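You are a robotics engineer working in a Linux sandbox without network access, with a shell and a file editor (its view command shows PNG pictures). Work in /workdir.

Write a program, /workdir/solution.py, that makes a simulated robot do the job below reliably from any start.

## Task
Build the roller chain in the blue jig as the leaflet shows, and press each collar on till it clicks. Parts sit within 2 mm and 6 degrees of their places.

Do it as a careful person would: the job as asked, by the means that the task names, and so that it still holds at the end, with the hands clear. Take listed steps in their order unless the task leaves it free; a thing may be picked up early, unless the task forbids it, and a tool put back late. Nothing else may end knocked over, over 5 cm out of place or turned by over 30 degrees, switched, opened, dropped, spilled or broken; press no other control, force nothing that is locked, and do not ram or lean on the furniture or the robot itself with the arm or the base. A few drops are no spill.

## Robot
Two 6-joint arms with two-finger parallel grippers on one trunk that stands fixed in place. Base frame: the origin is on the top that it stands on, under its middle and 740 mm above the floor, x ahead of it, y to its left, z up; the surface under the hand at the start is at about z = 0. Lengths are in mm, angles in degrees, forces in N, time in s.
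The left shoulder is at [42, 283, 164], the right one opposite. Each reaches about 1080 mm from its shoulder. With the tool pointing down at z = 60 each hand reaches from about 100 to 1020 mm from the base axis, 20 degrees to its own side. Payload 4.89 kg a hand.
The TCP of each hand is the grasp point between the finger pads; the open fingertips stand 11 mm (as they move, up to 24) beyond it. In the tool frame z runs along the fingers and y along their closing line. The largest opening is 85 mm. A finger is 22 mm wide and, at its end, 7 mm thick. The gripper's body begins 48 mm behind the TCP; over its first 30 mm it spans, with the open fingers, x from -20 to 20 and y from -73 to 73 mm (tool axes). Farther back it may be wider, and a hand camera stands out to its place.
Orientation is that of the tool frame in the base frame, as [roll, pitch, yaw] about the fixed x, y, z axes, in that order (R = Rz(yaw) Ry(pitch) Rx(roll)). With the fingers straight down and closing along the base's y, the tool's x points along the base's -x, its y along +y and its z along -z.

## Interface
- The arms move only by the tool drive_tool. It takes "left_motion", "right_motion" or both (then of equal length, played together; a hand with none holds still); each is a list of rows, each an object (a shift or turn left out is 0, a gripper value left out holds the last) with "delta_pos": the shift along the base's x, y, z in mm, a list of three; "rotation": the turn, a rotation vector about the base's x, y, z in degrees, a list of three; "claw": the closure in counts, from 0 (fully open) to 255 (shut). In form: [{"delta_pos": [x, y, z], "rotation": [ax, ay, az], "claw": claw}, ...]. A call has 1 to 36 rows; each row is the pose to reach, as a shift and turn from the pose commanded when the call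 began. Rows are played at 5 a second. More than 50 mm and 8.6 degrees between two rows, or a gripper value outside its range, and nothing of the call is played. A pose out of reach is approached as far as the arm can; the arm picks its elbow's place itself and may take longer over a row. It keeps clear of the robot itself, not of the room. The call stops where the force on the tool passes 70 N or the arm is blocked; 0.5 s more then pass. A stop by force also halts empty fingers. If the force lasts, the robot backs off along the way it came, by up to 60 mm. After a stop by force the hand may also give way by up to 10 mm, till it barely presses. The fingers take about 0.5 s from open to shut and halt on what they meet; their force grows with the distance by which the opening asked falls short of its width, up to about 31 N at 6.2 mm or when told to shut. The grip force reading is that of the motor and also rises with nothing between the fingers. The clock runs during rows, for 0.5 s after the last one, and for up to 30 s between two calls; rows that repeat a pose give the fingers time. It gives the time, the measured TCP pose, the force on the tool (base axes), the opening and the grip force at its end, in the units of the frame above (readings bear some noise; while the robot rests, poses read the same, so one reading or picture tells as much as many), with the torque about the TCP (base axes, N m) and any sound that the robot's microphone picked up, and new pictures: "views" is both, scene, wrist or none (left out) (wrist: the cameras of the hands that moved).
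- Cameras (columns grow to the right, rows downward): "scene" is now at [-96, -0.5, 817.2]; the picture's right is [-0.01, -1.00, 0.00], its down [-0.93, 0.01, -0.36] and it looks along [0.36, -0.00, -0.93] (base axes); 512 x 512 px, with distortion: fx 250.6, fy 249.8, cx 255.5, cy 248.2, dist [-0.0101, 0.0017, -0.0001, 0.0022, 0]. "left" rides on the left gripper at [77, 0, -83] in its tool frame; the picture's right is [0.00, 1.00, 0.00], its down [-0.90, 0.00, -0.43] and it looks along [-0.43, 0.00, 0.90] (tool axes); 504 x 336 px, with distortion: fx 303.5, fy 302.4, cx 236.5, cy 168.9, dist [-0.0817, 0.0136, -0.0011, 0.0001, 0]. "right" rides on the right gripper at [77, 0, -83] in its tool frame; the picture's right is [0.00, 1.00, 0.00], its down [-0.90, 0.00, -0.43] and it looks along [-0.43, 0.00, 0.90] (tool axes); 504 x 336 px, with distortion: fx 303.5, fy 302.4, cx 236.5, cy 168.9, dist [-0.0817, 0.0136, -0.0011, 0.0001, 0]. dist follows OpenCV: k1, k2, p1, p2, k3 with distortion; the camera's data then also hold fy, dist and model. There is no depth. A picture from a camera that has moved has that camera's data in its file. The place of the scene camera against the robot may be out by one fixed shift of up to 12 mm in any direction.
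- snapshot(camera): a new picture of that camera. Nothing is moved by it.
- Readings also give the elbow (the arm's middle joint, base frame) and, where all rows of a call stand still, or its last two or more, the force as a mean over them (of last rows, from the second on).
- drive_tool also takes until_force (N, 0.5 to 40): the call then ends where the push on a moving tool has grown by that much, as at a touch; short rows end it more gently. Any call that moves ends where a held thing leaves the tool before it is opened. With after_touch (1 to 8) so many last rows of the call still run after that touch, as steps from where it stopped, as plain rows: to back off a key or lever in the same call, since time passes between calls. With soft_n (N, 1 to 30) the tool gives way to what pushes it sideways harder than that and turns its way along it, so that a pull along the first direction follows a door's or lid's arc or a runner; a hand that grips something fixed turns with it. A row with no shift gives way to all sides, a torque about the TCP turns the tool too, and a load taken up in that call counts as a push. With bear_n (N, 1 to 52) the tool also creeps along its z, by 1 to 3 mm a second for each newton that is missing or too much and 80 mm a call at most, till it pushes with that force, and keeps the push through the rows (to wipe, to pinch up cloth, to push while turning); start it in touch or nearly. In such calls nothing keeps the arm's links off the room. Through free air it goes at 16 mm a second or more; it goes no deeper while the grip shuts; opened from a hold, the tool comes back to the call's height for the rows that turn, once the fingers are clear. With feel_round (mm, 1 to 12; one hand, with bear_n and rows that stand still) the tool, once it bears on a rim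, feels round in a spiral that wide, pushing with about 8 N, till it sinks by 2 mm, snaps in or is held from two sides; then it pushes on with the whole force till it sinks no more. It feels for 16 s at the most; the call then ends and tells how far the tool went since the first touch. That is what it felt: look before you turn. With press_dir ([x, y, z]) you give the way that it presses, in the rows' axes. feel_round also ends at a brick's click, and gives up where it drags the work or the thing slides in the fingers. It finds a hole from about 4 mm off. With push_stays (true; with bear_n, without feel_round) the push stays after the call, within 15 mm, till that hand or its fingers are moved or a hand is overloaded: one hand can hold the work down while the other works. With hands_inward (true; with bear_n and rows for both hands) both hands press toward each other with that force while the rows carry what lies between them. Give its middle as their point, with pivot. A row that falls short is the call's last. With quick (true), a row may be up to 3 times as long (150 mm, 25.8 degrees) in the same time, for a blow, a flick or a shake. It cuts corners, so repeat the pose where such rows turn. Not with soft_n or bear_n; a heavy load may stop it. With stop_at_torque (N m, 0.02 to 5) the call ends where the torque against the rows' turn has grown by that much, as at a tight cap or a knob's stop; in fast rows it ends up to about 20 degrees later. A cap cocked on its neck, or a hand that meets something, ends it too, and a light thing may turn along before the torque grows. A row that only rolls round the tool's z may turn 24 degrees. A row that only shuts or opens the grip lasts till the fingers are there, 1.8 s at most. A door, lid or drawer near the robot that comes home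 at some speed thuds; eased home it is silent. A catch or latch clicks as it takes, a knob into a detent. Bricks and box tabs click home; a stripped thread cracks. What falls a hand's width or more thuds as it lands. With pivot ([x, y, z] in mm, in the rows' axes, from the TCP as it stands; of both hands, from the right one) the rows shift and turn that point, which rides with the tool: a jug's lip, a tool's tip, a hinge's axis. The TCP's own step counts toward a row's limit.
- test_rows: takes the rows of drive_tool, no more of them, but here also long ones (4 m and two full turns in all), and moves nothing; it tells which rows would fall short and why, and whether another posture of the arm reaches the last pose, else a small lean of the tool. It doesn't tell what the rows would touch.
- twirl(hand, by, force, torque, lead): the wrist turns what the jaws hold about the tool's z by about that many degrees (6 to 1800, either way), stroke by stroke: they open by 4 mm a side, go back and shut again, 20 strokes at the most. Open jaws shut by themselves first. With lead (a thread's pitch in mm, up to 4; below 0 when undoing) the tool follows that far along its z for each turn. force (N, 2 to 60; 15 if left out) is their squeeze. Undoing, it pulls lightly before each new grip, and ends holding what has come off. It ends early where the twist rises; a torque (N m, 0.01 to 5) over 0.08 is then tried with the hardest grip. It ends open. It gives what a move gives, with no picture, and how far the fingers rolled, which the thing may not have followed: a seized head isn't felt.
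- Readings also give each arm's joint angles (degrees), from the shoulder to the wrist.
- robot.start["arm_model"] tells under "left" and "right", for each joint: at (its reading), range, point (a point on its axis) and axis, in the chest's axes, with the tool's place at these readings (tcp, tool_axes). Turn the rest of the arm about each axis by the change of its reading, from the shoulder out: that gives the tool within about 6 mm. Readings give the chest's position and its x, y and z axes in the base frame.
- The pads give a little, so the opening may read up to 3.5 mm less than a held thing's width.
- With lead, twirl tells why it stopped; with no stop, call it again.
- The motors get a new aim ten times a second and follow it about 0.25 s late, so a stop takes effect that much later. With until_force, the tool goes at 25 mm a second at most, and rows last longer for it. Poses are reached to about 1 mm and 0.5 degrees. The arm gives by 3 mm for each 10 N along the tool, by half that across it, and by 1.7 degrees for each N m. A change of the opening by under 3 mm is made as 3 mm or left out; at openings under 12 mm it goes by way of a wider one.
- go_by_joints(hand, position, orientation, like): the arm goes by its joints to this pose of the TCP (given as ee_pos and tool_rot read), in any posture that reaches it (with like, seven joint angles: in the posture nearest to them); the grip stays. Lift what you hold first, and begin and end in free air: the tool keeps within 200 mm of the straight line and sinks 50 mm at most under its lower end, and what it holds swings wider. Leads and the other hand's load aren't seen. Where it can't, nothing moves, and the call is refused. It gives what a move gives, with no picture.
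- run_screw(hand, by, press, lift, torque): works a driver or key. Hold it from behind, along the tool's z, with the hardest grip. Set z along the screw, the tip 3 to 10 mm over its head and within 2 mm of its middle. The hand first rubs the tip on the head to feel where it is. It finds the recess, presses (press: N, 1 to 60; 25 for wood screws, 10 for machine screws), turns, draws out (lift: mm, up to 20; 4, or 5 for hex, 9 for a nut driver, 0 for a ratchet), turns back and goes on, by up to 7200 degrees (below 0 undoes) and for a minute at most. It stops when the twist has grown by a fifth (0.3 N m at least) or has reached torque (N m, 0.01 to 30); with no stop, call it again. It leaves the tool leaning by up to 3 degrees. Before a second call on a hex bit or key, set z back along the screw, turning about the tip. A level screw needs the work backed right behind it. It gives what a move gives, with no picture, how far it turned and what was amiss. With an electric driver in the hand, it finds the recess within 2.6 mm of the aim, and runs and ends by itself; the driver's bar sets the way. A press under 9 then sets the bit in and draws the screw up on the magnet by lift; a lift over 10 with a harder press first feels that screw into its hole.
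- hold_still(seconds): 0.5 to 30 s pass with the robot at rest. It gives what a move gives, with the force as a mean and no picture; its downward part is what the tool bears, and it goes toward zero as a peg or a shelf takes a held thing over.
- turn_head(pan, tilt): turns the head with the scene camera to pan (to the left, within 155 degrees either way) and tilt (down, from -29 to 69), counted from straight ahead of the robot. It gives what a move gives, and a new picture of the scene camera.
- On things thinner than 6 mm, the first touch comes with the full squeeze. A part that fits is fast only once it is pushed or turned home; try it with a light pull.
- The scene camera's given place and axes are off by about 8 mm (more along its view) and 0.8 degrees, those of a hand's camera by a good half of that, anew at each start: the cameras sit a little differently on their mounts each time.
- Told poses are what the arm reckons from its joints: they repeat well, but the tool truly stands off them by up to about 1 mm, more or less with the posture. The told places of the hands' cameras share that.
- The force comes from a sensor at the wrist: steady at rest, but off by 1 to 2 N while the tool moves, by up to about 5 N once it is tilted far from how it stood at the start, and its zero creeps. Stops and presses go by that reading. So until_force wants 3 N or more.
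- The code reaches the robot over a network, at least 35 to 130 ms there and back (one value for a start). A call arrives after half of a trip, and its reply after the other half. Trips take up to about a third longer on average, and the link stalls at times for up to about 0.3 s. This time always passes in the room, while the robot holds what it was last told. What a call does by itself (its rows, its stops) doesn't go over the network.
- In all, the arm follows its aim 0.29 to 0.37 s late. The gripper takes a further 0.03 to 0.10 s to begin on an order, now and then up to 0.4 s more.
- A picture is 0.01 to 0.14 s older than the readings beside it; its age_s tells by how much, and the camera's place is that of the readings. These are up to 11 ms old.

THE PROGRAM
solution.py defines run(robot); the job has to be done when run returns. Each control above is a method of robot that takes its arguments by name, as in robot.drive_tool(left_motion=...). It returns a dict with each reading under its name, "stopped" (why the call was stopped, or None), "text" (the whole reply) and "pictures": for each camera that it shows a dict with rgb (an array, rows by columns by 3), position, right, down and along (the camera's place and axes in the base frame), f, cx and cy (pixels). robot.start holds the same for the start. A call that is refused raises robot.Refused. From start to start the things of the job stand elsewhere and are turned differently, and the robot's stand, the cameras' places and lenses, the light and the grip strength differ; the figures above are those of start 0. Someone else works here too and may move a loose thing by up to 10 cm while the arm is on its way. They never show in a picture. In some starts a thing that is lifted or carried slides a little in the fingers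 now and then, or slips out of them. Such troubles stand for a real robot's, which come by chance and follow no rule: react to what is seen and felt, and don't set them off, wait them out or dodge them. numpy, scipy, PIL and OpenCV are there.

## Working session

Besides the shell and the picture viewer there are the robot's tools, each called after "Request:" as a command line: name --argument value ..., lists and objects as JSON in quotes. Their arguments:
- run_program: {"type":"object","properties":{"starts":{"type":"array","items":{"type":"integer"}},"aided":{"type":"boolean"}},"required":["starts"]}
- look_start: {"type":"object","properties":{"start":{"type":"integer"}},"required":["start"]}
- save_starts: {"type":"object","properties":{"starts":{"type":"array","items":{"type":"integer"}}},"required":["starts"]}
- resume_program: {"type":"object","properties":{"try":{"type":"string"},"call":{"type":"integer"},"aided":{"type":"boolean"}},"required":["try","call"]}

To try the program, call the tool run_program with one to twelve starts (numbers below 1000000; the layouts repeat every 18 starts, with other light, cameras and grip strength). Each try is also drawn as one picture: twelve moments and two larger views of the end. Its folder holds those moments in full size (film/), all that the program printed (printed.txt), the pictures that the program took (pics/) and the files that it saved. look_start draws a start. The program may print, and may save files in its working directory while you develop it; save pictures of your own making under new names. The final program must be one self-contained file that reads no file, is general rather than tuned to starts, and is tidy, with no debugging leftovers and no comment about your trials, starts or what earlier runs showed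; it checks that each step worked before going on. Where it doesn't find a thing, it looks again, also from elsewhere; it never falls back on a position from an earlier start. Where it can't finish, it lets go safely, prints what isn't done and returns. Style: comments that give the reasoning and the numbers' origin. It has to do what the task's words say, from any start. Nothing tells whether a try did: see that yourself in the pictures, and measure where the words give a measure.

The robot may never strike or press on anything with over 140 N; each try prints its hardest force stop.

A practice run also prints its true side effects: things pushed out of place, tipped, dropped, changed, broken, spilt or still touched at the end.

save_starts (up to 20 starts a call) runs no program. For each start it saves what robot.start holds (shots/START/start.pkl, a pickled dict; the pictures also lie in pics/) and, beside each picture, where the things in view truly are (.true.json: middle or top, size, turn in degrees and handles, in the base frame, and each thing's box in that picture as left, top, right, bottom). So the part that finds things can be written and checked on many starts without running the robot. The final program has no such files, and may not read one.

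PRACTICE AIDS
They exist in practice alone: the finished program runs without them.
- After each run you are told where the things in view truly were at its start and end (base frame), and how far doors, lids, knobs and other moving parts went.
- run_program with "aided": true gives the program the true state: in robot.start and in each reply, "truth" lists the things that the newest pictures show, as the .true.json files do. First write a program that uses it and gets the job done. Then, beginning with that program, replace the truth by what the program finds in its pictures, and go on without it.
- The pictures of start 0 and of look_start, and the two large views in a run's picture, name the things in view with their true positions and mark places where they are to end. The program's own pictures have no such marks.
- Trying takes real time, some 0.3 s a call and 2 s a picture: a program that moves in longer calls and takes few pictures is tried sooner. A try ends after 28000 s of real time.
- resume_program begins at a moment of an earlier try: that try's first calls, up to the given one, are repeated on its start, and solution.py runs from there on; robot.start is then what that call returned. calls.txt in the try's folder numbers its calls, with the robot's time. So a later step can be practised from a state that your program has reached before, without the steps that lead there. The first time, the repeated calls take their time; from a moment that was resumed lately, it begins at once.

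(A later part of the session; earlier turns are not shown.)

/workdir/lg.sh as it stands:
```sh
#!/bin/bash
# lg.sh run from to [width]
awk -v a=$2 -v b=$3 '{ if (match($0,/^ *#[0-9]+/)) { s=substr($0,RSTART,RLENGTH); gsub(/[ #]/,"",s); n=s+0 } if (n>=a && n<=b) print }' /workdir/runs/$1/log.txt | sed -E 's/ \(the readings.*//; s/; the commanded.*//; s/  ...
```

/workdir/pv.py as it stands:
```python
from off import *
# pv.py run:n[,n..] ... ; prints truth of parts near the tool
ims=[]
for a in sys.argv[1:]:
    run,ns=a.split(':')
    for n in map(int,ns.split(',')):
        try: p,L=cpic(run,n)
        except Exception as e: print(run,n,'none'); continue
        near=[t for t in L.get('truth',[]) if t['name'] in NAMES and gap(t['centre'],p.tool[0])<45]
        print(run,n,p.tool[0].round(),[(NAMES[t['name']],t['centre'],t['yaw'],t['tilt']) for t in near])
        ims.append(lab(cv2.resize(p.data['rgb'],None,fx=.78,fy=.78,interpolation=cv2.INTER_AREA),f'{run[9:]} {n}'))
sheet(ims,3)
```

Request:
run_program --starts '[54,55,56,57,58,59,60,61,64,65,67,71]' --aided true

```text
start 54: the program ran to its end; ended at 1029 s after 391 calls; force stops 0; side effects: none; picture: runs/017_start54/film.png
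truly, at the start (base frame, mm): chain pin middle [56.0, 125.0, 22.0], turned -150.0 degrees; outer plate middle [274.0, -297.0, 18.0], turned -77.0 degrees; chain pin middle [357.0, -19.0, 22.0], turned -155.0 degrees; outer plate middle [316.0, -287.0, 18.0], turned -77.0 degrees; chain pin middle [429.0, 165.0, 22.0], turned 30.0 degrees; outer plate middle [359.0, -277.0, 18.0], turned -77.0 degrees; chain pin middle [338.0, -141.0, 22.0], turned 100.0 degrees; outer plate middle [402.0, -267.0, 18.0], turned -77.0 degrees; roller link middle [162.0, -185.0, 10.0], turned -51.0 degrees; roller link middle [182.0, -3.0, 10.0], turned -48.0 degrees; roller link middle [51.0, -227.0, 10.0], turned -54.0 degrees; collar middle [402.0, -65.0, 5.0], turned -98.0 degrees; collar middle [440.0, 259.0, 5.0], turned 131.0 degrees; collar middle [237.0, 144.0, 5.0], turned 3.0 degrees; collar middle [177.0, 165.0, 5.0], turned 46.0 degrees; leaflet middle [571.0, -7.0, 133.0], turned -95.0 degrees
truly, at the end (base frame, mm): chain pin middle [265.0, 35.0, 32.0], turned -149.0 degrees; outer plate middle [265.0, 10.0, 40.0], turned -90.0 degrees; chain pin middle [327.0, -82.0, 6.0], turned -84.0 degrees; outer plate middle [265.0, 10.0, 16.0], turned -90.0 degrees; chain pin middle [265.0, -15.0, 32.0], turned 21.0 degrees; outer plate middle [265.0, -90.0, 16.0], turned -90.0 degrees; outer plate middle [265.0, -90.0, 40.0], turned -90.0 degrees; roller link middle [265.0, 60.0, 28.0], turned -90.0 degrees; roller link middle [265.0, -140.0, 28.0], turned -90.0 degrees; roller link middle [265.0, -40.0, 28.0], turned -90.0 degrees; collar middle [265.0, -65.0, 47.0], turned -93.0 degrees; collar middle [265.0, 35.0, 47.0], turned 138.0 degrees; collar middle [265.0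, -116.0, 47.0], turned 2.0 degrees; collar middle [181.0, -12.0, 5.0], turned 45.0 degrees
#391 15 of 15 parts are in, and 2 of 4 collars clicked.
time 1028.8 calls 391

start 55: the program ran to its end; ended at 798 s after 297 calls; force stops 0; side effects: none; picture: runs/017_start55/film.png
truly, at the start (base frame, mm): outer plate middle [225.0, -306.0, 18.0], turned -82.0 degrees; chain pin middle [310.0, 125.0, 22.0], turned 30.0 degrees; outer plate middle [269.0, -300.0, 18.0], turned -82.0 degrees; chain pin middle [152.0, 23.0, 22.0], turned -42.0 degrees; outer plate middle [312.0, -294.0, 18.0], turned -82.0 degrees; chain pin middle [185.0, -86.0, 22.0], turned 40.0 degrees; outer plate middle [356.0, -289.0, 18.0], turned -82.0 degrees; roller link middle [69.0, 134.0, 10.0], turned -57.0 degrees; roller link middle [496.0, 211.0, 10.0], turned -26.0 degrees; roller link middle [386.0, 91.0, 10.0], turned 122.0 degrees; collar middle [315.0, -175.0, 9.0], turned 98.0 degrees; collar middle [201.0, -146.0, 5.0], turned -148.0 degrees; collar middle [361.0, -17.0, 5.0], turned -52.0 degrees; collar middle [267.0, 3.0, 19.0], turned 72.0 degrees; leaflet middle [553.0, -61.0, 133.0], turned -88.0 degrees; white pin board middle [315.0, 205.0, 9.0], turned -90.0 degrees
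truly, at the end (base frame, mm): chain pin middle [265.0, 35.0, 32.0], turned -158.0 degrees; outer plate middle [266.0, 10.0, 40.0], turned -90.0 degrees; outer plate middle [265.0, -90.0, 40.0], turned -90.0 degrees; chain pin middle [265.0, -65.0, 32.0], turned -56.0 degrees; outer plate middle [265.0, 10.0, 16.0], turned -90.0 degrees; chain pin middle [265.0, -15.0, 32.0], turned 39.0 degrees; outer plate middle [265.0, -90.0, 16.0], turned -90.0 degrees; roller link middle [265.0, -140.0, 28.0], turned -91.0 degrees; roller link middle [265.0, 60.0, 28.0], turned -90.0 degrees; roller link middle [265.0, -40.0, 28.0], turned 90.0 degrees; collar middle [266.0, 35.0, 47.0], turned 116.0 degrees; collar middle [265.0, -15.0, 47.0], turned -149.0 degrees; collar middle [265.0, -115.0, 47.0], turned -51.0 degrees; collar middle [265.0, -65.0, 47.0], turned 71.0 degrees
#297 15 of 15 parts are in, and 4 of 4 collars clicked.
time 798.4 calls 297

start 56: the program ran to its end; ended at 738 s after 278 calls; force stops 0; side effects: none; picture: runs/017_start56/film.png
truly, at the start (base frame, mm): chain pin middle [333.0, 10.0, 22.0], turned 26.0 degrees; outer plate middle [165.0, -294.0, 18.0], turned -99.0 degrees; chain pin middle [413.0, -40.0, 22.0], turned -116.0 degrees; outer plate middle [209.0, -301.0, 18.0], turned -99.0 degrees; chain pin middle [390.0, 24.0, 22.0], turned 27.0 degrees; outer plate middle [252.0, -308.0, 18.0], turned -99.0 degrees; chain pin middle [134.0, 48.0, 22.0], turned -142.0 degrees; outer plate middle [296.0, -315.0, 18.0], turned -99.0 degrees; roller link middle [120.0, -22.0, 10.0], turned 5.0 degrees; roller link middle [456.0, -293.0, 10.0], turned -169.0 degrees; roller link middle [328.0, -171.0,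 10.0], turned 169.0 degrees; collar middle [200.0, 95.0, 5.0], turned -69.0 degrees; collar middle [197.0, -27.0, 5.0], turned 122.0 degrees; collar middle [499.0, 213.0, 5.0], turned 99.0 degrees; leaflet middle [539.0, -40.0, 133.0], turned -90.0 degrees; plate rest middle [230.0, -304.0, 8.0], turned -99.0 degrees
truly, at the end (base frame, mm): outer plate middle [266.0, 9.0, 40.0], turned -90.0 degrees; chain pin middle [265.0, 35.0, 32.0], turned -116.0 degrees; outer plate middle [265.0, 10.0, 16.0], turned -90.0 degrees; chain pin middle [265.0, -65.0, 32.0], turned 28.0 degrees; outer plate middle [265.0, -90.0, 40.0], turned -90.0 degrees; chain pin middle [265.0, -15.0, 32.0], turned -152.0 degrees; outer plate middle [265.0, -90.0, 16.0], turned -90.0 degrees; roller link middle [265.0, -40.0, 28.0], turned 90.0 degrees; roller link middle [265.0, 60.0, 28.0], turned -89.0 degrees; roller link middle [265.0, -140.0, 28.0], turned 90.0 degrees; collar middle [265.0, -65.0, 47.0], turned -69.0 degrees; collar middle [265.0, -115.0, 47.0], turned 126.0 degrees; collar middle [265.0, -15.0, 47.0], turned -11.0 degrees; collar middle [266.0, 34.0, 47.0], turned 100.0 degrees
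#278 15 of 15 parts are in, and 4 of 4 collars clicked.
time 737.9 calls 278

start 57: the program ran to its end; ended at 1067 s after 465 calls; force stops 0; side effects: none; picture: runs/017_start57/film.png
truly, at the start (base frame, mm): chain pin middle [491.0, 52.0, 22.0], turned 0.0 degrees; chain pin middle [326.0, -172.0, 22.0], turned 95.0 degrees; outer plate middle [258.0, -380.0, 18.0], turned -90.0 degrees; chain pin middle [387.0, -198.0, 22.0], turned -119.0 degrees; outer plate middle [302.0, -380.0, 18.0], turned -90.0 degrees; chain pin middle [155.0, -29.0, 22.0], turned -108.0 degrees; outer plate middle [346.0, -380.0, 18.0], turned -90.0 degrees; roller link middle [383.0, -94.0, 10.0], turned -53.0 degrees; roller link middle [177.0, -251.0, 10.0], turned 45.0 degrees; roller link middle [363.0, -5.0, 10.0], turned -1.0 degrees; collar middle [199.0, -173.0, 5.0], turned 83.0 degrees; collar middle [174.0, -107.0, 5.0], turned 71.0 degrees; leaflet middle [564.0, -195.0, 133.0], turned -81.0 degrees; white pin board middle [315.0, 105.0, 9.0], turned -90.0 degrees; plate rest middle [280.0, -380.0, 8.0], turned -90.0 degrees; leaflet middle [629.0, 420.0, 133.0], turned -90.0 degrees
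truly, at the end (base frame, mm): chain pin middle [265.0, -65.0, 32.0], turned -15.0 degrees; outer plate middle [214.0, -380.0, 18.0], turned -90.0 degrees; chain pin middle [233.0, -205.0, 17.0], turned 77.0 degrees; outer plate middle [258.0, -380.0, 18.0], turned -90.0 degrees; chain pin middle [256.0, -160.0, 21.0], turned -121.0 degrees; outer plate middle [265.0, -90.0, 16.0], turned -90.0 degrees; chain pin middle [265.0, -115.0, 32.0], turned -125.0 degrees; outer plate middle [255.0, -187.0, 24.0], turned -115.0 degrees; roller link middle [265.0, -240.0, 27.0], turned -90.0 degrees; roller link middle [85.0, -133.0, 10.0], turned 94.0 degrees; roller link middle [352.0, -40.0, 12.0], turned 4.0 degrees; collar middle [199.0, -173.0, 5.0], turned 83.0 degrees; collar middle [422.0, 175.0, 5.0], turned -50.0 degrees; collar middle [89.0, -27.0, 5.0], turned -116.0 degrees; collar middle [174.0, -107.0, 5.0], turned 71.0 degrees
#463 Not done: a link couldn't be put in.
#465 7 of 15 parts are in, and 0 of 4 collars clicked.
time 1067.1 calls 465

start 58: the program ran to its end; ended at 985 s after 344 calls; force stops 0; side effects: none; picture: runs/017_start58/film.png
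truly, at the start (base frame, mm): chain pin middle [345.0, 269.0, 22.0], turned -55.0 degrees; outer plate middle [158.0, -289.0, 18.0], turned -92.0 degrees; chain pin middle [156.0, 258.0, 22.0], turned 76.0 degrees; outer plate middle [202.0, -290.0, 18.0], turned -92.0 degrees; chain pin middle [481.0, 217.0, 22.0], turned -33.0 degrees; outer plate middle [246.0, -291.0, 18.0], turned -92.0 degrees; outer plate middle [290.0, -292.0, 18.0], turned -92.0 degrees; roller link middle [97.0, -109.0, 10.0], turned 96.0 degrees; roller link middle [370.0, -39.0, 10.0], turned 175.0 degrees; roller link middle [467.0, -382.0, 10.0], turned -70.0 degrees; collar middle [174.0, -89.0, 5.0], turned -38.0 degrees; collar middle [211.0, 115.0, 5.0], turned -18.0 degrees; collar middle [130.0, -11.0, 5.0], turned 152.0 degrees; leaflet middle [572.0, -95.0, 133.0], turned -100.0 degrees; white pin board middle [315.0, 205.0, 9.0], turned -90.0 degrees; sanding pad middle [375.0, 385.0, 13.0]
truly, at the end (base frame, mm): chain pin middle [266.0, 35.0, 32.0], turned -55.0 degrees; outer plate middle [266.0, 10.0, 40.0], turned -90.0 degrees; chain pin middle [265.0, -65.0, 32.0], turned 78.0 degrees; outer plate middle [265.0, 10.0, 16.0], turned -90.0 degrees; chain pin middle [265.0, -15.0, 32.0], turned -34.0 degrees; outer plate middle [265.0, -90.0, 40.0], turned -90.0 degrees; outer plate middle [265.0, -90.0, 16.0], turned -90.0 degrees; roller link middle [265.0, -40.0, 28.0], turned 90.0 degrees; roller link middle [265.0, -140.0, 28.0], turned 90.0 degrees; roller link middle [265.0, 60.0, 28.0], turned -89.0 degrees; collar middle [265.0, -15.0, 47.0], turned -46.0 degrees; collar middle [265.0, -115.0, 47.0], turned -45.0 degrees; collar middle [265.0, -65.0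, 47.0], turned -13.0 degrees; collar middle [266.0, 35.0, 47.0], turned 145.0 degrees
#344 15 of 15 parts are in, and 4 of 4 collars clicked.
time 984.5 calls 344

start 59: the program ran to its end; ended at 1070 s after 388 calls; force stops 0; side effects: none; picture: runs/017_start59/film.png
truly, at the start (base frame, mm): chain pin middle [472.0, 61.0, 22.0], turned -54.0 degrees; outer plate middle [318.0, -414.0, 18.0], turned -100.0 degrees; chain pin middle [197.0, 100.0, 22.0], turned -127.0 degrees; outer plate middle [361.0, -421.0, 18.0], turned -100.0 degrees; roller link middle [350.0, 11.0, 10.0], turned 154.0 degrees; roller link middle [68.0, -83.0, 10.0], turned -129.0 degrees; roller link middle [373.0, -147.0, 10.0], turned -10.0 degrees; collar middle [344.0, 176.0, 5.0], turned 141.0 degrees; collar middle [334.0, -196.0, 5.0], turned -134.0 degrees; leaflet middle [550.0, -198.0, 133.0], turned -88.0 degrees; white pin board middle [315.0, 105.0, 9.0], turned -90.0 degrees; plate rest middle [296.0, -410.0, 8.0], turned -100.0 degrees; sanding pad middle [375.0, 285.0, 13.0]
truly, at the end (base frame, mm): outer plate middle [266.0, -91.0, 40.0], turned -90.0 degrees; chain pin middle [265.0, -165.0, 32.0], turned 146.0 degrees; outer plate middle [265.0, -191.0, 40.0], turned -90.0 degrees; chain pin middle [265.0, -65.0, 32.0], turned -54.0 degrees; outer plate middle [265.0, -90.0, 16.0], turned -90.0 degrees; chain pin middle [265.0, -115.0, 32.0], turned -126.0 degrees; outer plate middle [265.0, -190.0, 16.0], turned -90.0 degrees; roller link middle [265.0, -141.0, 28.0], turned 90.0 degrees; roller link middle [265.0, -40.0, 28.0], turned -89.0 degrees; roller link middle [265.0, -240.0, 28.0], turned 90.0 degrees; collar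 middle [265.0, -165.0, 47.0], turned 30.0 degrees; collar middle [266.0, -65.0, 47.0], turned -104.0 degrees; collar middle [265.0, -116.0, 47.0], turned 140.0 degrees; collar middle [265.0, -215.0, 47.0], turned -150.0 degrees
#388 15 of 15 parts are in, and 4 of 4 collars clicked.
time 1070.3 calls 388

start 60: the program ran to its end; ended at 797 s after 305 calls; force stops 0; side effects: none; picture: runs/017_start60/film.png
truly, at the start (base frame, mm): chain pin middle [355.0, -145.0, 22.0], turned -35.0 degrees; chain pin middle [330.0, -109.0, 22.0], turned -53.0 degrees; outer plate middle [229.0, -350.0, 18.0], turned -94.0 degrees; chain pin middle [367.0, -75.0, 22.0], turned -49.0 degrees; outer plate middle [273.0, -353.0, 18.0], turned -94.0 degrees; outer plate middle [317.0, -357.0, 18.0], turned -94.0 degrees; roller link middle [369.0, -6.0, 10.0], turned -84.0 degrees; roller link middle [383.0, -243.0, 10.0], turned 94.0 degrees; roller link middle [316.0, -241.0, 10.0], turned -107.0 degrees; collar middle [463.0, 210.0, 5.0], turned 70.0 degrees; leaflet middle [576.0, -107.0, 133.0], turned -77.0 degrees; plate rest middle [251.0, -352.0, 8.0], turned -94.0 degrees; white pin board middle [315.0, 155.0, 9.0], turned -90.0 degrees; sanding pad middle [375.0, 335.0, 13.0]; leaflet middle [629.0, 470.0, 133.0], turned -90.0 degrees
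truly, at the end (base frame, mm): chain pin middle [265.0, -115.0, 32.0], turned -34.0 degrees; outer plate middle [266.0, -40.0, 40.0], turned -91.0 degrees; chain pin middle [265.0, -165.0, 32.0], turned -56.0 degrees; outer plate middle [266.0, -140.0, 40.0], turned -90.0 degrees; chain pin middle [265.0, -65.0, 32.0], turned -57.0 degrees; outer plate middle [265.0, -40.0, 16.0], turned -90.0 degrees; chain pin middle [265.0, -15.0, 32.0], turned -167.0 degrees; outer plate middle [265.0, -140.0, 16.0], turned -90.0 degrees; roller link middle [265.0, -190.0, 28.0], turned -90.0 degrees; roller link middle [266.0, 10.0, 28.0], turned 90.0 degrees; roller link middle [266.0, -90.0, 28.0], turned -90.0 degrees; collar middle [265.0, -65.0, 47.0], turned 71.0 degrees; collar middle [265.0, -165.0, 47.0], turned -112.0 degrees; collar middle [265.0, -115.0, 47.0], turned 67.0 degrees
#305 15 of 15 parts are in, and 4 of 4 collars clicked.
time 796.7 calls 305

start 61: the program ran to its end; ended at 6919 s after 1359 calls; force stops 0; side effects: none; picture: runs/017_start61/film.png
truly, at the start (base frame, mm): outer plate middle [350.0, -298.0, 18.0], turned -72.0 degrees; outer plate middle [392.0, -285.0, 18.0], turned -72.0 degrees; outer plate middle [434.0, -271.0, 18.0], turned -72.0 degrees; chain pin middle [191.0, 268.0, 22.0], turned 35.0 degrees; outer plate middle [475.0, -257.0, 18.0], turned -72.0 degrees; roller link middle [100.0, 49.0, 10.0], turned -7.0 degrees; roller link middle [361.0, 89.0, 10.0], turned -170.0 degrees; roller link middle [164.0, -32.0, 10.0], turned -41.0 degrees; collar middle [421.0, 255.0, 5.0], turned -148.0 degrees; leaflet middle [629.0, 520.0, 133.0], turned -90.0 degrees; leaflet middle [568.0,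 37.0, 133.0], turned -90.0 degrees; case lid middle [375.0, 505.0, 17.0], turned -90.0 degrees; sanding pad middle [375.0, 385.0, 13.0]; plate rest middle [413.0, -278.0, 8.0], turned -72.0 degrees
truly, at the end (base frame, mm): outer plate middle [265.0, -90.0, 16.0], turned -90.0 degrees; outer plate middle [265.0, 10.0, 16.0], turned -90.0 degrees; outer plate middle [265.0, -90.0, 40.0], turned -90.0 degrees; outer plate middle [307.0, -16.0, 12.0], turned -90.0 degrees; roller link middle [265.0, 60.0, 28.0], turned -90.0 degrees; roller link middle [265.0, -140.0, 28.0], turned -90.0 degrees; roller link middle [265.0, -40.0, 28.0], turned -90.0 degrees; collar middle [358.0, 192.0, 17.0], turned 38.0 degrees; collar middle [421.0, 255.0, 5.0], turned -148.0 degrees; collar middle [326.0, -83.0, 5.0], turned -161.0 degrees; collar middle [192.0, -137.0, 5.0], turned -146.0 degrees
#1357 Not done: no plate was found.
#1359 10 of 15 parts are in, and 0 of 4 collars clicked.
time 6918.7 calls 1359

start 64: the program ran to its end; ended at 1803 s after 486 calls; force stops 0; side effects: none; picture: runs/017_start64/film.png
truly, at the start (base frame, mm): chain pin middle [372.0, -32.0, 22.0], turned -43.0 degrees; outer plate middle [225.0, -428.0, 18.0], turned -75.0 degrees; chain pin middle [324.0, -76.0, 22.0], turned -143.0 degrees; outer plate middle [268.0, -416.0, 18.0], turned -75.0 degrees; chain pin middle [170.0, 192.0, 22.0], turned -96.0 degrees; outer plate middle [310.0, -405.0, 18.0], turned -75.0 degrees; outer plate middle [353.0, -393.0, 18.0], turned -75.0 degrees; roller link middle [328.0, -162.0, 10.0], turned 78.0 degrees; roller link middle [79.0, -89.0, 10.0], turned -139.0 degrees; roller link middle [402.0, -226.0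, 10.0], turned 121.0 degrees; collar middle [165.0, 94.0, 5.0], turned 11.0 degrees; collar middle [393.0, -94.0, 5.0], turned -178.0 degrees; collar middle [258.0, -239.0, 19.0], turned 70.0 degrees; plate rest middle [289.0, -410.0, 8.0], turned -75.0 degrees; leaflet middle [586.0, -139.0, 133.0], turned -88.0 degrees; white pin board middle [315.0, 105.0, 9.0], turned -90.0 degrees
truly, at the end (base frame, mm): outer plate middle [265.0, -190.0, 40.0], turned -90.0 degrees; outer plate middle [265.0, -190.0, 16.0], turned -90.0 degrees; outer plate middle [265.0, -90.0, 16.0], turned -90.0 degrees; outer plate middle [266.0, -90.0, 40.0], turned -90.0 degrees; roller link middle [265.0, -140.0, 28.0], turned 90.0 degrees; roller link middle [265.0, -40.0, 28.0], turned -89.0 degrees; roller link middle [265.0, -240.0, 28.0], turned 90.0 degrees
#486 15 of 15 parts are in, and 4 of 4 collars clicked.
time 1802.6 calls 486

start 65: the program ran to its end; ended at 467 s after 167 calls; force stops 0; side effects: none; picture: runs/017_start65/film.png
truly, at the start (base frame, mm): outer plate middle [244.0, -561.0, 18.0], turned -71.0 degrees; outer plate middle [286.0, -546.0, 18.0], turned -71.0 degrees; outer plate middle [327.0, -532.0, 18.0], turned -71.0 degrees; chain pin middle [498.0, 12.0, 22.0], turned 93.0 degrees; outer plate middle [369.0, -517.0, 18.0], turned -71.0 degrees; roller link middle [365.0, -224.0, 10.0], turned -161.0 degrees; roller link middle [44.0, -132.0, 10.0], turned -142.0 degrees; roller link middle [170.0, -356.0, 10.0], turned -90.0 degrees; white pin board middle [315.0, 5.0, 9.0], turned -90.0 degrees; leaflet middle [556.0, -291.0, 133.0], turned -86.0 degrees; sanding pad middle [375.0, 185.0, 13.0]; plate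 rest middle [306.0, -539.0, 8.0], turned -71.0 degrees; dish middle [268.0, 190.0, 8.0], turned -90.0 degrees; leaflet middle [629.0, 320.0, 133.0], turned -90.0 degrees; case lid middle [375.0, 305.0, 17.0], turned -90.0 degrees
truly, at the end (base frame, mm): chain pin middle [265.0, -315.0, 32.0], turned -41.0 degrees; outer plate middle [244.0, -561.0, 18.0], turned -71.0 degrees; chain pin middle [265.0, -215.0, 32.0], turned 117.0 degrees; outer plate middle [286.0, -546.0, 18.0], turned -71.0 degrees; chain pin middle [192.0, -219.0, 6.0], turned -36.0 degrees; outer plate middle [327.0, -532.0, 18.0], turned -71.0 degrees; chain pin middle [265.0, -265.0, 32.0], turned 108.0 degrees; outer plate middle [369.0, -517.0, 18.0], turned -71.0 degrees; roller link middle [365.0, -224.0, 10.0], turned -161.0 degrees; roller link middle [44.0, -132.0, 10.0], turned -142.0 degrees; roller link middle [170.0, -356.0, 10.0], turned -90.0 degrees; collar middle [148.0, -147.0, 5.0], turned 68.0 degrees; collar middle [174.0, -211.0, 5.0], turned 110.0 degrees; collar middle [356.0, -308.0, 5.0], turned -140.0 degrees
#165 Not done: a pin couldn't be put in.
#167 3 of 15 parts are in, and 0 of 4 collars clicked.
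time 467.3 calls 167

start 67: the program ran to its end; ended at 1042 s after 350 calls; force stops 0; side effects: none; picture: runs/017_start67/film.png
truly, at the start (base frame, mm): chain pin middle [252.0, 275.0, 22.0], turned -16.0 degrees; outer plate middle [209.0, -299.0, 18.0], turned -76.0 degrees; outer plate middle [251.0, -288.0, 18.0], turned -76.0 degrees; chain pin middle [402.0, 198.0, 22.0], turned -9.0 degrees; outer plate middle [294.0, -277.0, 18.0], turned -76.0 degrees; chain pin middle [46.0, 235.0, 22.0], turned -53.0 degrees; outer plate middle [336.0, -266.0, 18.0], turned -76.0 degrees; roller link middle [138.0, -29.0, 10.0], turned 177.0 degrees; roller link middle [339.0, -60.0, 10.0], turned -30.0 degrees; roller link middle [109.0, -119.0, 10.0], turned 166.0 degrees; leaflet middle [579.0, 520.0, 133.0], turned -90.0 degrees; leaflet middle [512.0, -124.0, 133.0], turned -88.0 degrees; sanding pad middle [325.0, 385.0, 13.0]; case lid middle [325.0, 505.0, 17.0], turned -90.0 degrees; dish middle [218.0, 390.0, 8.0], turned -90.0 degrees; white pin board middle [263.0, 192.0, 9.0], turned -88.0 degrees
truly, at the end (base frame, mm): chain pin middle [215.0, 35.0, 32.0], turned -16.0 degrees; outer plate middle [216.0, 10.0, 40.0], turned -90.0 degrees; outer plate middle [215.0, -90.0, 40.0], turned -90.0 degrees; outer plate middle [215.0, -90.0, 16.0], turned -90.0 degrees; outer plate middle [215.0, 10.0, 16.0], turned -90.0 degrees; roller link middle [215.0, 60.0, 28.0], turned -89.0 degrees; roller link middle [215.0, -140.0, 28.0], turned -90.0 degrees; roller link middle [215.0, -40.0, 28.0], turned 90.0 degrees; collar middle [216.0, 35.0, 47.0], turned 11.0 degrees; collar middle [215.0, -15.0, 47.0], turned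 -40.0 degrees; collar middle [215.0, -115.0, 47.0], turned 14.0 degrees; collar middle [215.0, -65.0, 47.0], turned -16.0 degrees
#350 15 of 15 parts are in, and 4 of 4 collars clicked.
time 1042.4 calls 350

start 71: the program ran to its end; ended at 566 s after 186 calls; force stops 0; side effects: none; picture: runs/017_start71/film.png
truly, at the start (base frame, mm): chain pin middle [423.0, 179.0, 22.0], turned -98.0 degrees; outer plate middle [217.0, -297.0, 18.0], turned -70.0 degrees; chain pin middle [176.0, 151.0, 22.0], turned 109.0 degrees; outer plate middle [259.0, -282.0, 18.0], turned -70.0 degrees; chain pin middle [162.0, -64.0, 22.0], turned -90.0 degrees; outer plate middle [300.0, -267.0, 18.0], turned -70.0 degrees; chain pin middle [393.0, -39.0, 22.0], turned 8.0 degrees; outer plate middle [341.0, -251.0, 18.0], turned -70.0 degrees; roller link middle [99.0, 172.0, 10.0], turned 58.0 degrees; roller link middle [358.0, -129.0, 10.0], turned -59.0 degrees; roller link middle [407.0, -406.0, 10.0], turned -18.0 degrees; collar middle [304.0, -5.0, 8.0], turned 87.0 degrees; collar middle [298.0, 239.0, 17.0], turned 113.0 degrees; collar middle [154.0, -6.0, 5.0], turned 11.0 degrees; collar middle [243.0, 219.0, 17.0], turned -104.0 degrees; leaflet middle [552.0, -65.0, 133.0], turned -93.0 degrees
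truly, at the end (base frame, mm): chain pin middle [265.0, -115.0, 32.0], turned -83.0 degrees; outer plate middle [217.0, -297.0, 18.0], turned -70.0 degrees; chain pin middle [265.0, -15.0, 32.0], turned 109.0 degrees; outer plate middle [259.0, -282.0, 18.0], turned -70.0 degrees; chain pin middle [265.0, 35.0, 32.0], turned -90.0 degrees; outer plate middle [249.0, -224.0, 7.0], turned -38.0 degrees; chain pin middle [265.0, -65.0, 32.0], turned 8.0 degrees; outer plate middle [341.0, -251.0, 18.0], turned -70.0 degrees; roller link middle [99.0, 172.0, 10.0], turned 58.0 degrees; roller link middle [358.0, -129.0, 10.0], turned -59.0 degrees; roller link middle [407.0, -406.0, 10.0], turned -18.0 degrees; collar middle [389.0, 29.0, 5.0], turned -117.0 degrees; collar middle [298.0, 239.0, 17.0], turned 113.0 degrees; collar middle [154.0, -6.0, 5.0], turned 11.0 degrees; collar middle [243.0, 219.0, 17.0], turned -104.0 degrees
#183 Not done: a plate couldn't be put in.
#186 4 of 15 parts are in, and 0 of 4 collars clicked.
time 566.0 calls 186
```

```bash
cd /workdir; cat > ev.sh <<'E'
#!/bin/bash
# ev.sh run [from to]: events only
./lg.sh $1 ${2:-0} ${3:-9999} 400 | grep -E "^DROPPED|^PRINT|^#[0-9]+ (take|insert|check_pins|press|set_aside|tip_over)" | grep -v "RAISED" | sed -E 's/^(#[0-9]+) take \(([a-z]+\[[^]]*\] y[-0-9]+( l[0-9]+)?).*G\(([lr])[a-z]+ \[[^,]*,[^,]*,[^,]*, ([^]]*)\] o([0-9.]+) (c[0-9]+ [a-zE]+)\)/\1 take \2 \4 \5 o\6 \7/; s/ insert \(([a-z]+)\[([-0-9]+).*/ IN \1 \2/; s/PRINT Trying again, as /  ! /; s/ \(\) -> None//; s/ press \(.*/ press/' | uniq -c | sed -E 's/^ +1 //'
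E
chmod +x ev.sh; ./ev.sh 017_start54 | head -90
```

```text
#32 take pin[356.4, -18, 22.1] y0 r 270, 0 o24.0 c0 E
DROPPED pin [([327, -82, 6], -83, 95), ([338, -141, 22], 100, 0)]
  ! the pin isn't on its seat.
#38 check_pins
#43 take pin[337.7, -141, 22.2] y0 r 270, 0 o24.0 c0 E
DROPPED pin [([327, -82, 6], -83, 95), ([288, -123, 36], 101, 0)]
  ! the pin isn't on its seat.
#54 take pin[288.3, -123.1, 36.2] y0 r 0, 8 o22.0 c16 rough
#58 set_aside
#58 check_pins
#63 take pin[356.7, -172, 22.2] y0 r 0, 0 o24.0 c0 E
DROPPED pin [([327, -82, 6], -84, 95), ([304, -140, 22], 101, 0)]
  ! the pin isn't on its seat.
#75 take pin[304.1, -140, 22.1] y0 r 180, -8 o22.0 c16 rough
#79 set_aside
#79 check_pins
#84 take pin[355.9, -172.2, 22.2] y0 r 180, 0 o24.0 c0 E
DROPPED pin [([327, -82, 6], -84, 95), ([338, -160, 22], 101, 0)]
#88 IN pin -75
#89 check_pins
#95 take pin[428.8, 164.8, 22.1] y0 r 180, 0 o24.0 c0 E
DROPPED pin []
  ! the part slipped out of the fingers.
#99 check_pins
#104 take pin[396, 112.2, 22.1] y0 r 180, 0 o24.0 c0 E
DROPPED pin [([327, -82, 6], -84, 95), ([299, -59, 22], 22, 0), ([338, -160, 22], 101, 0)]
#108 IN pin -75
#109 check_pins
#114 take pin[338.3, -159.7, 22.1] y0 r 180, 0 o24.0 c1 E
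#120 IN pin -25
#125 take pin[298.1, -58.4, 22.1] y0 r 180, 0 o24.0 c0 E
#129 set_aside
#134 take pin[355.9, -11.7, 22.2] y0 r 180, 0 o24.0 c0 E
#146 IN pin 25
#151 take pin[54.1, 125.7, 22.1] y0 r 180, 0 o24.0 c0 E
#163 IN pin 75
#168 take plate[358.9, -277.1, 18.2] y-77 r 103, -0 o31 c0 E
#174 IN plate -50
#179 take plate[316, -286.5, 18.2] y-77 r 103, -0 o31 c0 E
#185 IN plate 50
#190 take link[181.1, -2.5, 10.2] y133 r 132.3, -0 o31 c1 E
#196 IN link -100
#205 take link[50.4, -227, 10.2] y126 l 305.7, 0 o31 c1 E
DROPPED link [([265, -140, 28], -90, 0), ([166, -125, 10], -75, 0)]
  ! the part slipped out of the fingers.
#209 check_pins
#214 take link[166.9, -124.6, 10.2] y105 l -75.2, -0 o31 c0 E
DROPPED link [([265, -140, 28], -90, 0), ([169, -122, 10], -77, 0)]
  ! the part slipped out of the fingers.
#218 check_pins
#224 take link[169.3, -121.9, 10.2] y103 l 103, -0 o31 c0 E
DROPPED link [([192, -102, 10], -81, 0)]
  ! the link isn't on its seat.
#230 check_pins
#235 take link[192.5, -102.6, 10.2] y-81 l 99.4, -0 o31 c0 E
#241 IN link 0
#247 take link[162.1, -184.8, 10.2] y-51 l 309, -0 o31 c1 E
DROPPED link [([188, -123, 10], -60, 0), ([265, -40, 28], -90, 0)]
  ! the part slipped out of the fingers.
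#251 check_pins
#256 take link[188.9, -123, 10.2] y121 l 300.4, -0 o31 c1 E
#262 IN link 100
#267 take plate[402.4, -268, 18.2] y-77 l 282.9, -0 o31 c0 E
#273 IN plate -50
#278 take plate[273.8, -296.8, 18.2] y103 l 282.9, -0 o31 c0 E
#284 IN plate 50
#289 take collar[236, 142, 8.5] y0 l 270, 0 o27.0 c1 E
#295 IN collar -75
#304 press
#309 take collar[397.7, -64.7, 8.5] y0 l 270, 0 o27.0 c0 E
DROPPED collar [([401, -65, 5], -106, 0), ([265, -116, 47], 2, 180)]
  ! the part slipped out of the fingers.
#313 check_pins
#318 take collar[401.1, -63.3, 8.5] y0 l 225, 0 o27.0 c0 E
DROPPED collar [([265, -116, 47], 2, 180)]
  ! the part slipped out of the fingers.
#322 check_pins
#327 take collar[400.4, -64, 8.5] y0 l 195, 0 o27.0 c0 E
#333 IN collar -25
#336 press
#341 take collar[440.4, 256.4, 8.5] y0 l 270, 0 o27.0 c0 E
DROPPED collar [([440, 259, 5], 139, 0)]
  ! the part slipped out of the fingers.
#350 take collar[182.1, 169.1, 8.5] y0 l 270, 0 o27.0 c0 E
  ! the collar has slid in the fingers.
#356 set_aside
#361 take collar[180.1, -11.9, 4.5] y0 l 270, 0 o27.0 c0 E
DROPPED collar [([265, -65, 47], -93, 0), ([181, -12, 5], 45, 0)]
#365 IN collar 25
#374 press
```

```bash
cd /workdir; ./ev.sh 017_start65 | head -40; echo ======; ./ev.sh 017_start71 | tail -n +8 | head -30; echo =====; ./ev.sh 017_start57 | head -60
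```

```text
#31 take collar[267.8, -164.7, 8.5] y0 r 270, 0 o27.0 c0 rough
DROPPED collar [([148, -147, 5], 68, 180), ([174, -211, 5], 110, 0)]
  ! the part slipped out of the fingers.
  ! the collar isn't where it was.
#43 take collar[275, -293.6, 8.5] y0 r 255, -8 o25.0 c16 rough
#47 set_aside
#57 take collar[232.8, -350.3, 8.5] y0 l 179.7, -35 o28.0 c39 rough
#62 set_aside
#62 check_pins
#67 take pin[317.4, -145.6, 22.1] y-0 l 330, 0 o24.0 c0 E
#73 IN pin -75
#78 take pin[153.9, -17.7, 22.1] y0 l 330, 0 o24.0 c0 E
DROPPED pin [([265, -315, 32], -41, 0), ([200, -197, 6], -175, 95)]
  ! the pin isn't on its seat.
#85 check_pins
#90 take pin[498, 11.9, 22.1] y0 l 315, 0 o24.0 c0 E
#96 IN pin -25
#101 take pin[93.2, -43.3, 22.1] y0 l 300, 0 o24.0 c10 E
DROPPED pin [([94, -41, 22], 107, 0)]
  ! the part slipped out of the fingers.
#107 check_pins
#113 take pin[94.6, -41.7, 22.1] y0 l 135, 0 o24.0 c9 E
#125 IN pin 25
#131 take pin[200.1, -198.3, 5.5] y-86 l95 l 2.6, -35 o19.0 c90 rough
DROPPED pin [([265, -215, 32], 117, 0), ([192, -219, 6], -36, 95)]
  ! the part slipped out of the fingers.
#138 check_pins
     27   ! there is no room to take the pin.
PRINT Not done: a pin couldn't be put in.
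PRINT 3 of 15 parts are in, and 0 of 4 collars clicked.
======
#64 IN pin 25
#73 take pin[162, -63.8, 22.2] y-0 l 0, 0 o24.0 c0 E
#79 IN pin 75
#84 take plate[300, -266.6, 18.2] y-70 l 290.4, -0 o31 c0 E
DROPPED plate [([267, -213, 16], -53, 16)]
  ! the part slipped out of the fingers.
      3   ! there is no room to take the plate.
  ! the fingers closed to 0 mm, not 18.
  ! there is no room to take the plate.
  ! the fingers closed to 0 mm, not 24.
     23   ! there is no room to take the plate.
PRINT Not done: a plate couldn't be put in.
PRINT 4 of 15 parts are in, and 0 of 4 collars clicked.
=====
#28 take pin[326.5, -171.4, 22.2] y-0 r 225, 0 o24.0 c0 E
#34 IN pin -75
#39 take pin[387.5, -197.3, 22.2] y0 r 210, 0 o24.0 c1 E
#45 IN pin -25
#50 take pin[156.5, -27.5, 22.1] y0 r 255, 0 o24.0 c0 E
DROPPED pin [([265, -165, 32], -87, 0)]
  ! the part slipped out of the fingers.
#56 check_pins
#61 take pin[157.4, -27.8, 22.1] y0 r 285, 0 o24.0 c0 E
#67 IN pin 25
#73 take pin[491.3, 54.4, 22.1] y0 r 75, 0 o24.0 c72 E
#79 IN pin 75
#84 take plate[347.5, -378.7, 18.2] y-90 r 90.1, -0 o31 c0 E
#90 IN plate -50
#99 take plate[302.8, -379, 18.2] y90 l 90, -0 o31 c0 E
#105 IN plate 50
#110 take link[176.3, -250.3, 10.2] y45 l 45.4, 0 o31 c3 E
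DROPPED link [([200, -212, 15], 77, 170)]
  ! the link isn't on its seat.
#116 check_pins
#121 take link[363.2, -4, 10.2] y-1 l 359.1, 0 o31 c1 E
DROPPED link [([383, -95, 10], -53, 0), ([352, -40, 12], 4, 90)]
  ! the part slipped out of the fingers.
  ! the pin isn't where it was.
#127 check_pins
#132 take link[382.9, -94.1, 10.2] y-53 l 306.8, 0 o31 c1 E
#138 IN link -100
  ! the pin isn't where it was.
#145 take link[200.2, -211.7, 14.6] y77 l9 l -102.6, 7.4 o31 c80 rough
#149 set_aside
#154 take link[99.7, -212.1, 10.2] y-102 l -102.4, 0 o31 c0 E
  ! the link wouldn't go on to its seat.
#181 set_aside
#186 take link[371.8, -213.2, 10.2] y-90 l -89.9, 0 o31 c0 E
  ! the link wouldn't go on to its seat.
#213 set_aside
#218 take link[147.8, 60.5, 10.2] y-90 l -90, 0 o31 c0 E
  ! the link wouldn't go on to its seat.
#245 set_aside
#250 take link[99.8, -164.4, 10.1] y-90 l -89.9, 0 o31 c0 E
  ! the link wouldn't go on to its seat.
#277 set_aside
#282 take link[164, -260.4, 10.2] y-90 l 270.2, 0 o31 c0 E
DROPPED link [([265, -240, 27], -90, 5), ([164, -260, 10], 89, 180)]
  ! the part slipped out of the fingers.
#286 check_pins
#292 take link[164.5, -259.9, 10.1] y-91 l 89.5, -0 o31 c4 E
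  ! the link wouldn't go on to its seat.
#319 set_aside
#324 take link[372.3, -131.3, 10.1] y90 l 90.3, -0 o31 c0 E
DROPPED link [([265, -240, 27], -90, 5)]
  ! the link isn't on its seat.
#330 check_pins
#335 take link[401.7, -130.3, 10.2] y86 l 86.7, 0 o31 c0 E
  ! the link wouldn't go on to its seat.
#362 set_aside
#367 take link[371.9, -243.7, 10.1] y-90 l 90.2, -0 o31 c0 E
  ! the link wouldn't go on to its seat.
#394 set_aside
#399 take link[115.8, -211.3, 10.2] y-90 l 89.9, 0 o31 c0 E
```

```bash
cd /workdir; ./lg.sh 017_start57 109 122 200; ./lg.sh 017_start65 130 139 200;  ./lg.sh 017_start71 84 104 230 | grep -v "^PRINT\|handiest" | head -50; ls runs/017_start57/c1[0-5]* runs/017_start71/c0[89]* runs/017_start65/c13*| sed 's/.*start//' | tr '\n' ' '
```

```text
   #109 t311 l n10 [177, -250.4, 31.4] y45 w31.2 F[0.3, -0.2, 0.6]
   #110 t313 l n4 [177, -250.4, 31.5] y46 w18.5
#110 take (link[176.3, -250.3, 10.2] y45 s1.00, link[-100, 0, 28.4] y0 s1.00) -> link[0.2, 0, 21.3] y0 l180 s0.94 G(left [177, -250.7, 31.3, 45.4, 0] o31 c3 E)
DROPPED link [([200, -212, 15], 77, 170)]
   #112 t318 l n11 [265.4, -239.4, 99.3] y90 w0.0  TOUCH PIC
   #113 t319 l n3 [265.4, -239.4, 99.3] y90 w0.0
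   #114 t320 l n3 [265.9, -239.6, 90] y90 w30.8   PIC
#114 sits (link[-100, 0, 28.4] y0 s1.00) -> False
#114 insert (link[-100, 0, 28.4] y0 s1.00) RAISED Slipped("the link isn't on its seat")
PRINT Trying again, as the link isn't on its seat.
   #115 t321 l n3 [265.9, -239.5, 90.1] y90 w30.8
   #116 t323 l n5 [259.7, -260.3, 220.3] y90 w85.2   PIC
#116 check_pins () -> None
#116 handiest ((link[363.2, -4, 10.2] y-1 s0.99, link[199.7, -211.7, 16.6] y78 l17 s0.94, link[384.1, -92.9, 10.2] y-53 s0.97), link[-100, 0, 28.4] y0 s1.00) -> link[363.2, -4, 10.2] y-1 s0.99
   #117 t329 l n14 [363.3, -4.4, 189.9] y-1 w30.8   PIC
#117 look_at (link[363.2, -4, 10.2] y-1 s0.99, G(left [363.2, -4, 31.3, -0.5, 0] o31 c5 E), 190) -> (pic, link[362.9, -4.4, 10.2] y-1 s0.99)
   #118 t332 l n5 [363.4, -3.8, 90.5] y-1 w30.8   PIC
#118 look_at (link[362.9, -4.4, 10.2] y-1 s0.99, G(left [362.9, -4.4, 31.3, -1, -0] o31 c1 E), 90.00) -> (pic, link[363.1, -4.4, 10.1] y179 s0.92)
#118 measure  -> link[363, -4.4, 10.2] y179 s0.94
   #119 t336 l n3 [363.5, -4.1, 67.3] y-1 w30.8
   #120 t338 l n10 [363.5, -4, 31.3] y-1 w30.8 F[0, -0.1, 0.8]
   #121 t340 l n4 [363.4, -4, 31.5] y-1 w17.9
#121 take (link[363.2, -4, 10.2] y-1 s0.99, link[-100, 0, 28.4] y0 s1.00) -> link[0.4, 0, 21.4] y-0 l180 s0.94 G(left [363, -4.4, 31.3, 359.1, 0] o31 c1 E)
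DROPPED link [([383, -95, 10], -53, 0), ([352, -40, 12], 4, 90)]
   #130 t405 l n14 [188, -197.8, 26.6] y3 w18.8 F[2.5, 0.8, 1.4]
   #131 t407 l n4 [188, -197.9, 26.7] y3 w8.0
#131 take (pin[200.1, -198.3, 5.5] y-86 l95 s0.97, pin[75, 0, 32.3] y0 s1.00) -> pin[2, 0, 24.6] y-90 l121 s0.75 G(left [188.3, -198, 27, 2.6, -35] o19.0 c90 rough)
DROPPED pin [([265, -215, 32], 117, 0), ([192, -219, 6], -36, 95)]
   #133 t410 l n20 [188.1, -198, 111.8] y3 w0.0  TOUCH PIC
#133 set_aside () RAISED Slipped('the part slipped out of the fingers')
PRINT Trying again, as the part slipped out of the fingers.
   #134 t411 l n3 [188.1, -198, 111.8] y3 w0.0
   #135 t414 l n7 [189.5, -228, 220.1] y0 w85.2   PIC
   #136 t418 l n6 [265.2, -315, 90.2] y0 w85.2   PIC
#136 sits (pin[-75, 0, 32.3] y0 s1.00) -> True
   #137 t420 l n4 [266, -265, 89.9] y0 w85.2   PIC
#137 sits (pin[-25, 0, 32.3] y0 s1.00) -> True
   #138 t421 l n4 [265.4, -215.2, 90] y0 w85.2   PIC
#138 sits (pin[25, 0, 32.3] y0 s1.00) -> True
#138 check_pins () -> None
#138 handiest ((pin[192.9, -219.4, 5.5] y-27 l95 s0.97), pin[75, 0, 32.3] y0 s1.00) -> pin[192.9, -219.4, 5.5] y-27 l95 s0.97
#138 take (pin[192.9, -219.4, 5.5] y-27 l95 s0.00, pin[75, 0, 32.3] y0 s1.00) RAISED Trouble('there is no room to take the pin')
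PRINT Trying again, as there is no room to take the pin.
   #139 t423 l n3 [265.4, -215.3, 90] y0 w85.2
#139 handiest ((pin[192.9, -219.4, 5.5] y-27 l95 s0.00), pin[75, 0, 32.3] y0 s1.00) -> pin[192.9, -219.4, 5.5] y-27 l95 s0.00
#139 take (pin[192.9, -219.4, 5.5] y-27 l95 s0.00, pin[75, 0, 32.3] y0 s1.00) RAISED Trouble('there is no room to take the pin')
PRINT Trying again, as there is no room to take the pin.
   #84 t254 l n4 [300.5, -266.7, 39.9] y-70 w18.4
#84 take (plate[300, -266.6, 18.2] y-70 s0.91, plate[-50, 0, 16.2] y0 s1.00) -> plate[0.2, 0, 21.7] y-0 l180 s0.88 G(left [300.7, -266.4, 39.8, 290.4, -0] o31 c0 E)
DROPPED plate [([267, -213, 16], -53, 16)]
   #86 t258 l n11 [271.6, -119.5, 91.3] y-86 w0.0  TOUCH PIC
#86 insert (plate[-50, 0, 16.2] y0 s1.00) RAISED Slipped('the part slipped out of the fingers')
   #87 t259 l n3 [271.5, -119.4, 91.3] y-86 w0.0
   #88 t261 l n5 [259.6, -99.6, 220.2] y-90 w85.1   PIC
   #89 t265 l n7 [266.7, -217.2, 189.9] y-51 w31.3   PIC
#89 look_at (plate[267.8, -217.9, 8] y-51 l11 s0.94, G(left [268.7, -219.1, 29.6, -51.1, 4] o31 c47 rough), 190) -> (pic, plate[267.5, -212.9, 16.8] y-53 l13 s0.93)
   #90 t269 l n5 [268.3, -213.6, 90.3] y-52 w31.3   PIC
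#90 look_at (plate[267.5, -212.9, 16.8] y-53 l13 s0.93, G(left [269, -214.9, 38.2, -52.6, 6.8] o31 c24 rough), 90.00) -> (pic, plate[267.6, -212.6, 16.3] y-53 l15 s0.88)
#90 measure  -> plate[267.8, -213, 15.4] y-53 l14 s0.88
#90 take (plate[267.8, -217.9, 8] y-51 l11 s0.94, None) RAISED Trouble('there is no room to take the plate')
   #91 t272 l n3 [268.3, -213.6, 90.4] y-52 w31.3
   #92 t274 l n5 [267.6, -212.9, 190.2] y-53 w31.3   PIC
#92 look_at (plate[267.8, -213, 15.4] y-53 l14 s0.00, G(left [269.2, -214.8, 36.8, -52.6, 6.1] o31 c45 rough), 190) -> (pic, plate[267.4, -212.9, 16.4] y-52 l12 s0.91)
   #93 t277 l n5 [267.2, -212.7, 89.9] y-53 w31.3   PIC
#93 look_at (plate[267.4, -212.9, 16.4] y-52 l12 s0.91, G(left [268.9, -214.9, 37.8, -52.4, 6.7] o31 c29 rough), 90.00) -> (pic, plate[267.6, -212.3, 16.7] y-53 l15 s0.88)
#93 measure  -> plate[267.8, -212.8, 15.5] y-53 l14 s0.87
#93 take (plate[267.8, -213, 15.4] y-53 l14 s0.00, None) RAISED Trouble('there is no room to take the plate')
   #94 t280 l n3 [267.2, -212.7, 90] y-53 w31.3
   #95 t282 l n5 [267.4, -212.3, 190.4] y-53 w31.3   PIC
#95 look_at (plate[267.8, -212.8, 15.5] y-53 l14 s0.00, G(left [269.2, -214.6, 36.9, -52.6, 6] o31 c45 rough), 190) -> (pic, plate[267.3, -212.8, 17.7] y127 l15 s0.88)
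   #96 t286 l n5 [266.8, -212.9, 90.4] y-53 w31.3   PIC
#96 look_at (plate[267.3, -212.8, 17.7] y127 l15 s0.88, G(left [269, -215.1, 39.1, 307.3, 7.5] o31 c24 rough), 90.00) -> (pic, plate[267.4, -212.5, 17.1] y-53 l15 s0.86)
#96 measure  -> plate[267.8, -213.1, 15.5] y-53 l14 s0.86
#96 take (plate[267.8, -212.8, 15.5] y-53 l14 s0.00, None) RAISED Trouble('there is no room to take the plate')
   #97 t289 l n3 [266.8, -212.9, 90.4] y-53 w31.3
   #98 t291 l n5 [267.5, -212.9, 189.7] y-53 w31.3   PIC
#98 look_at (plate[267.8, -213.1, 15.5] y-53 l14 s0.00, G(left [269.1, -214.9, 36.9, -52.6, 6] o31 c45 rough), 190) -> (pic, plate[267.4, -212.9, 16.2] y-52 l13 s0.90)
   #99 t294 l n5 [267.2, -213.1, 90.5] y-53 w31.3   PIC
#99 look_at (plate[267.4, -212.9, 16.2] y-52 l13 s0.90, G(left [268.9, -214.9, 37.6, -52.5, 6.7] o31 c24 rough), 90.00) -> (pic, plate[267.5, -212.8, 16] y-53 l14 s0.86)
#99 measure  -> plate[267.5, -212.8, 16.1] y-53 l14 s0.85
   #100 t298 l n5 [268.6, -214.7, 57] y-53 w31.3
   #101 t300 l n7 [268.7, -214.9, 36.7] y-53 w31.3 F[-0.3, 0, 0.4] TOUCH
   #102 t301 l n4 [268.9, -215, 39.2] y-53 w0.0
   #103 t303 l n4 [269, -215, 39.3] y-53 w30.8
#103 take (plate[267.8, -213.1, 15.5] y-53 l14 s0.00, None) RAISED Trouble('the fingers closed to 0 mm, not 18')
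   #104 t305 l n4 [269.2, -214.9, 87.5] y-53 w30.8
57/c100.pkl 57/c105.pkl 57/c106.pkl 57/c107.pkl 57/c112.pkl 57/c114.pkl 57/c116.pkl 57/c117.pkl 57/c118.pkl 57/c123.pkl 57/c125.pkl 57/c126.pkl 57/c128.pkl 57/c129.pkl 57/c133.pkl 57/c138.pkl 57/c139.pkl 57/c141.pkl 57/c142.pkl 57/c150.pkl 57/c151.pkl 57/c155.pkl 65/c133.pkl 65/c135.pkl 65/c136.pkl 65/c137.pkl 65/c138.pkl 71/c080.pkl 71/c081.pkl 71/c086.pkl 71/c088.pkl 71/c089.pkl 71/c090.pkl 71/c092.pkl 71/c093.pkl 71/c095.pkl 71/c096.pkl 71/c098.pkl 71/c099.pkl 
```

```bash
cd /workdir; python3 pv.py 017_start71:89,90 017_start65:135 017_start57:100,106,107,114,116,139 | cut -c1-330
```

```text
017_start71 89 [ 267. -217.  190.] [('plate', [267.0, -213.0, 16.0], -53.0, 16)]
017_start71 90 [ 268. -214.   90.] [('plate', [267.0, -213.0, 16.0], -53.0, 16)]
017_start65 135 [ 190. -228.  220.] [('pin', [192.0, -219.0, 6.0], -36.0, 95), ('collar', [174.0, -211.0, 5.0], 110.0, 0)]
017_start57 100 [265. -91.  92.] [('pin', [265.0, -65.0, 32.0], -15.0, 0), ('plate', [265.0, -91.0, 70.0], -89.0, 0), ('pin', [265.0, -115.0, 32.0], -132.0, 0)]
017_start57 106 [ 176. -250.  190.] [('link', [177.0, -251.0, 10.0], 45.0, 0)]
017_start57 107 [ 177. -251.   90.] [('link', [177.0, -251.0, 10.0], 45.0, 0)]
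017_start57 114 [ 266. -240.   90.] []
017_start57 116 [ 260. -260.  220.] []
017_start57 139 [ 204. -162.  190.] [('collar', [199.0, -173.0, 5.0], 83.0, 0)]
```

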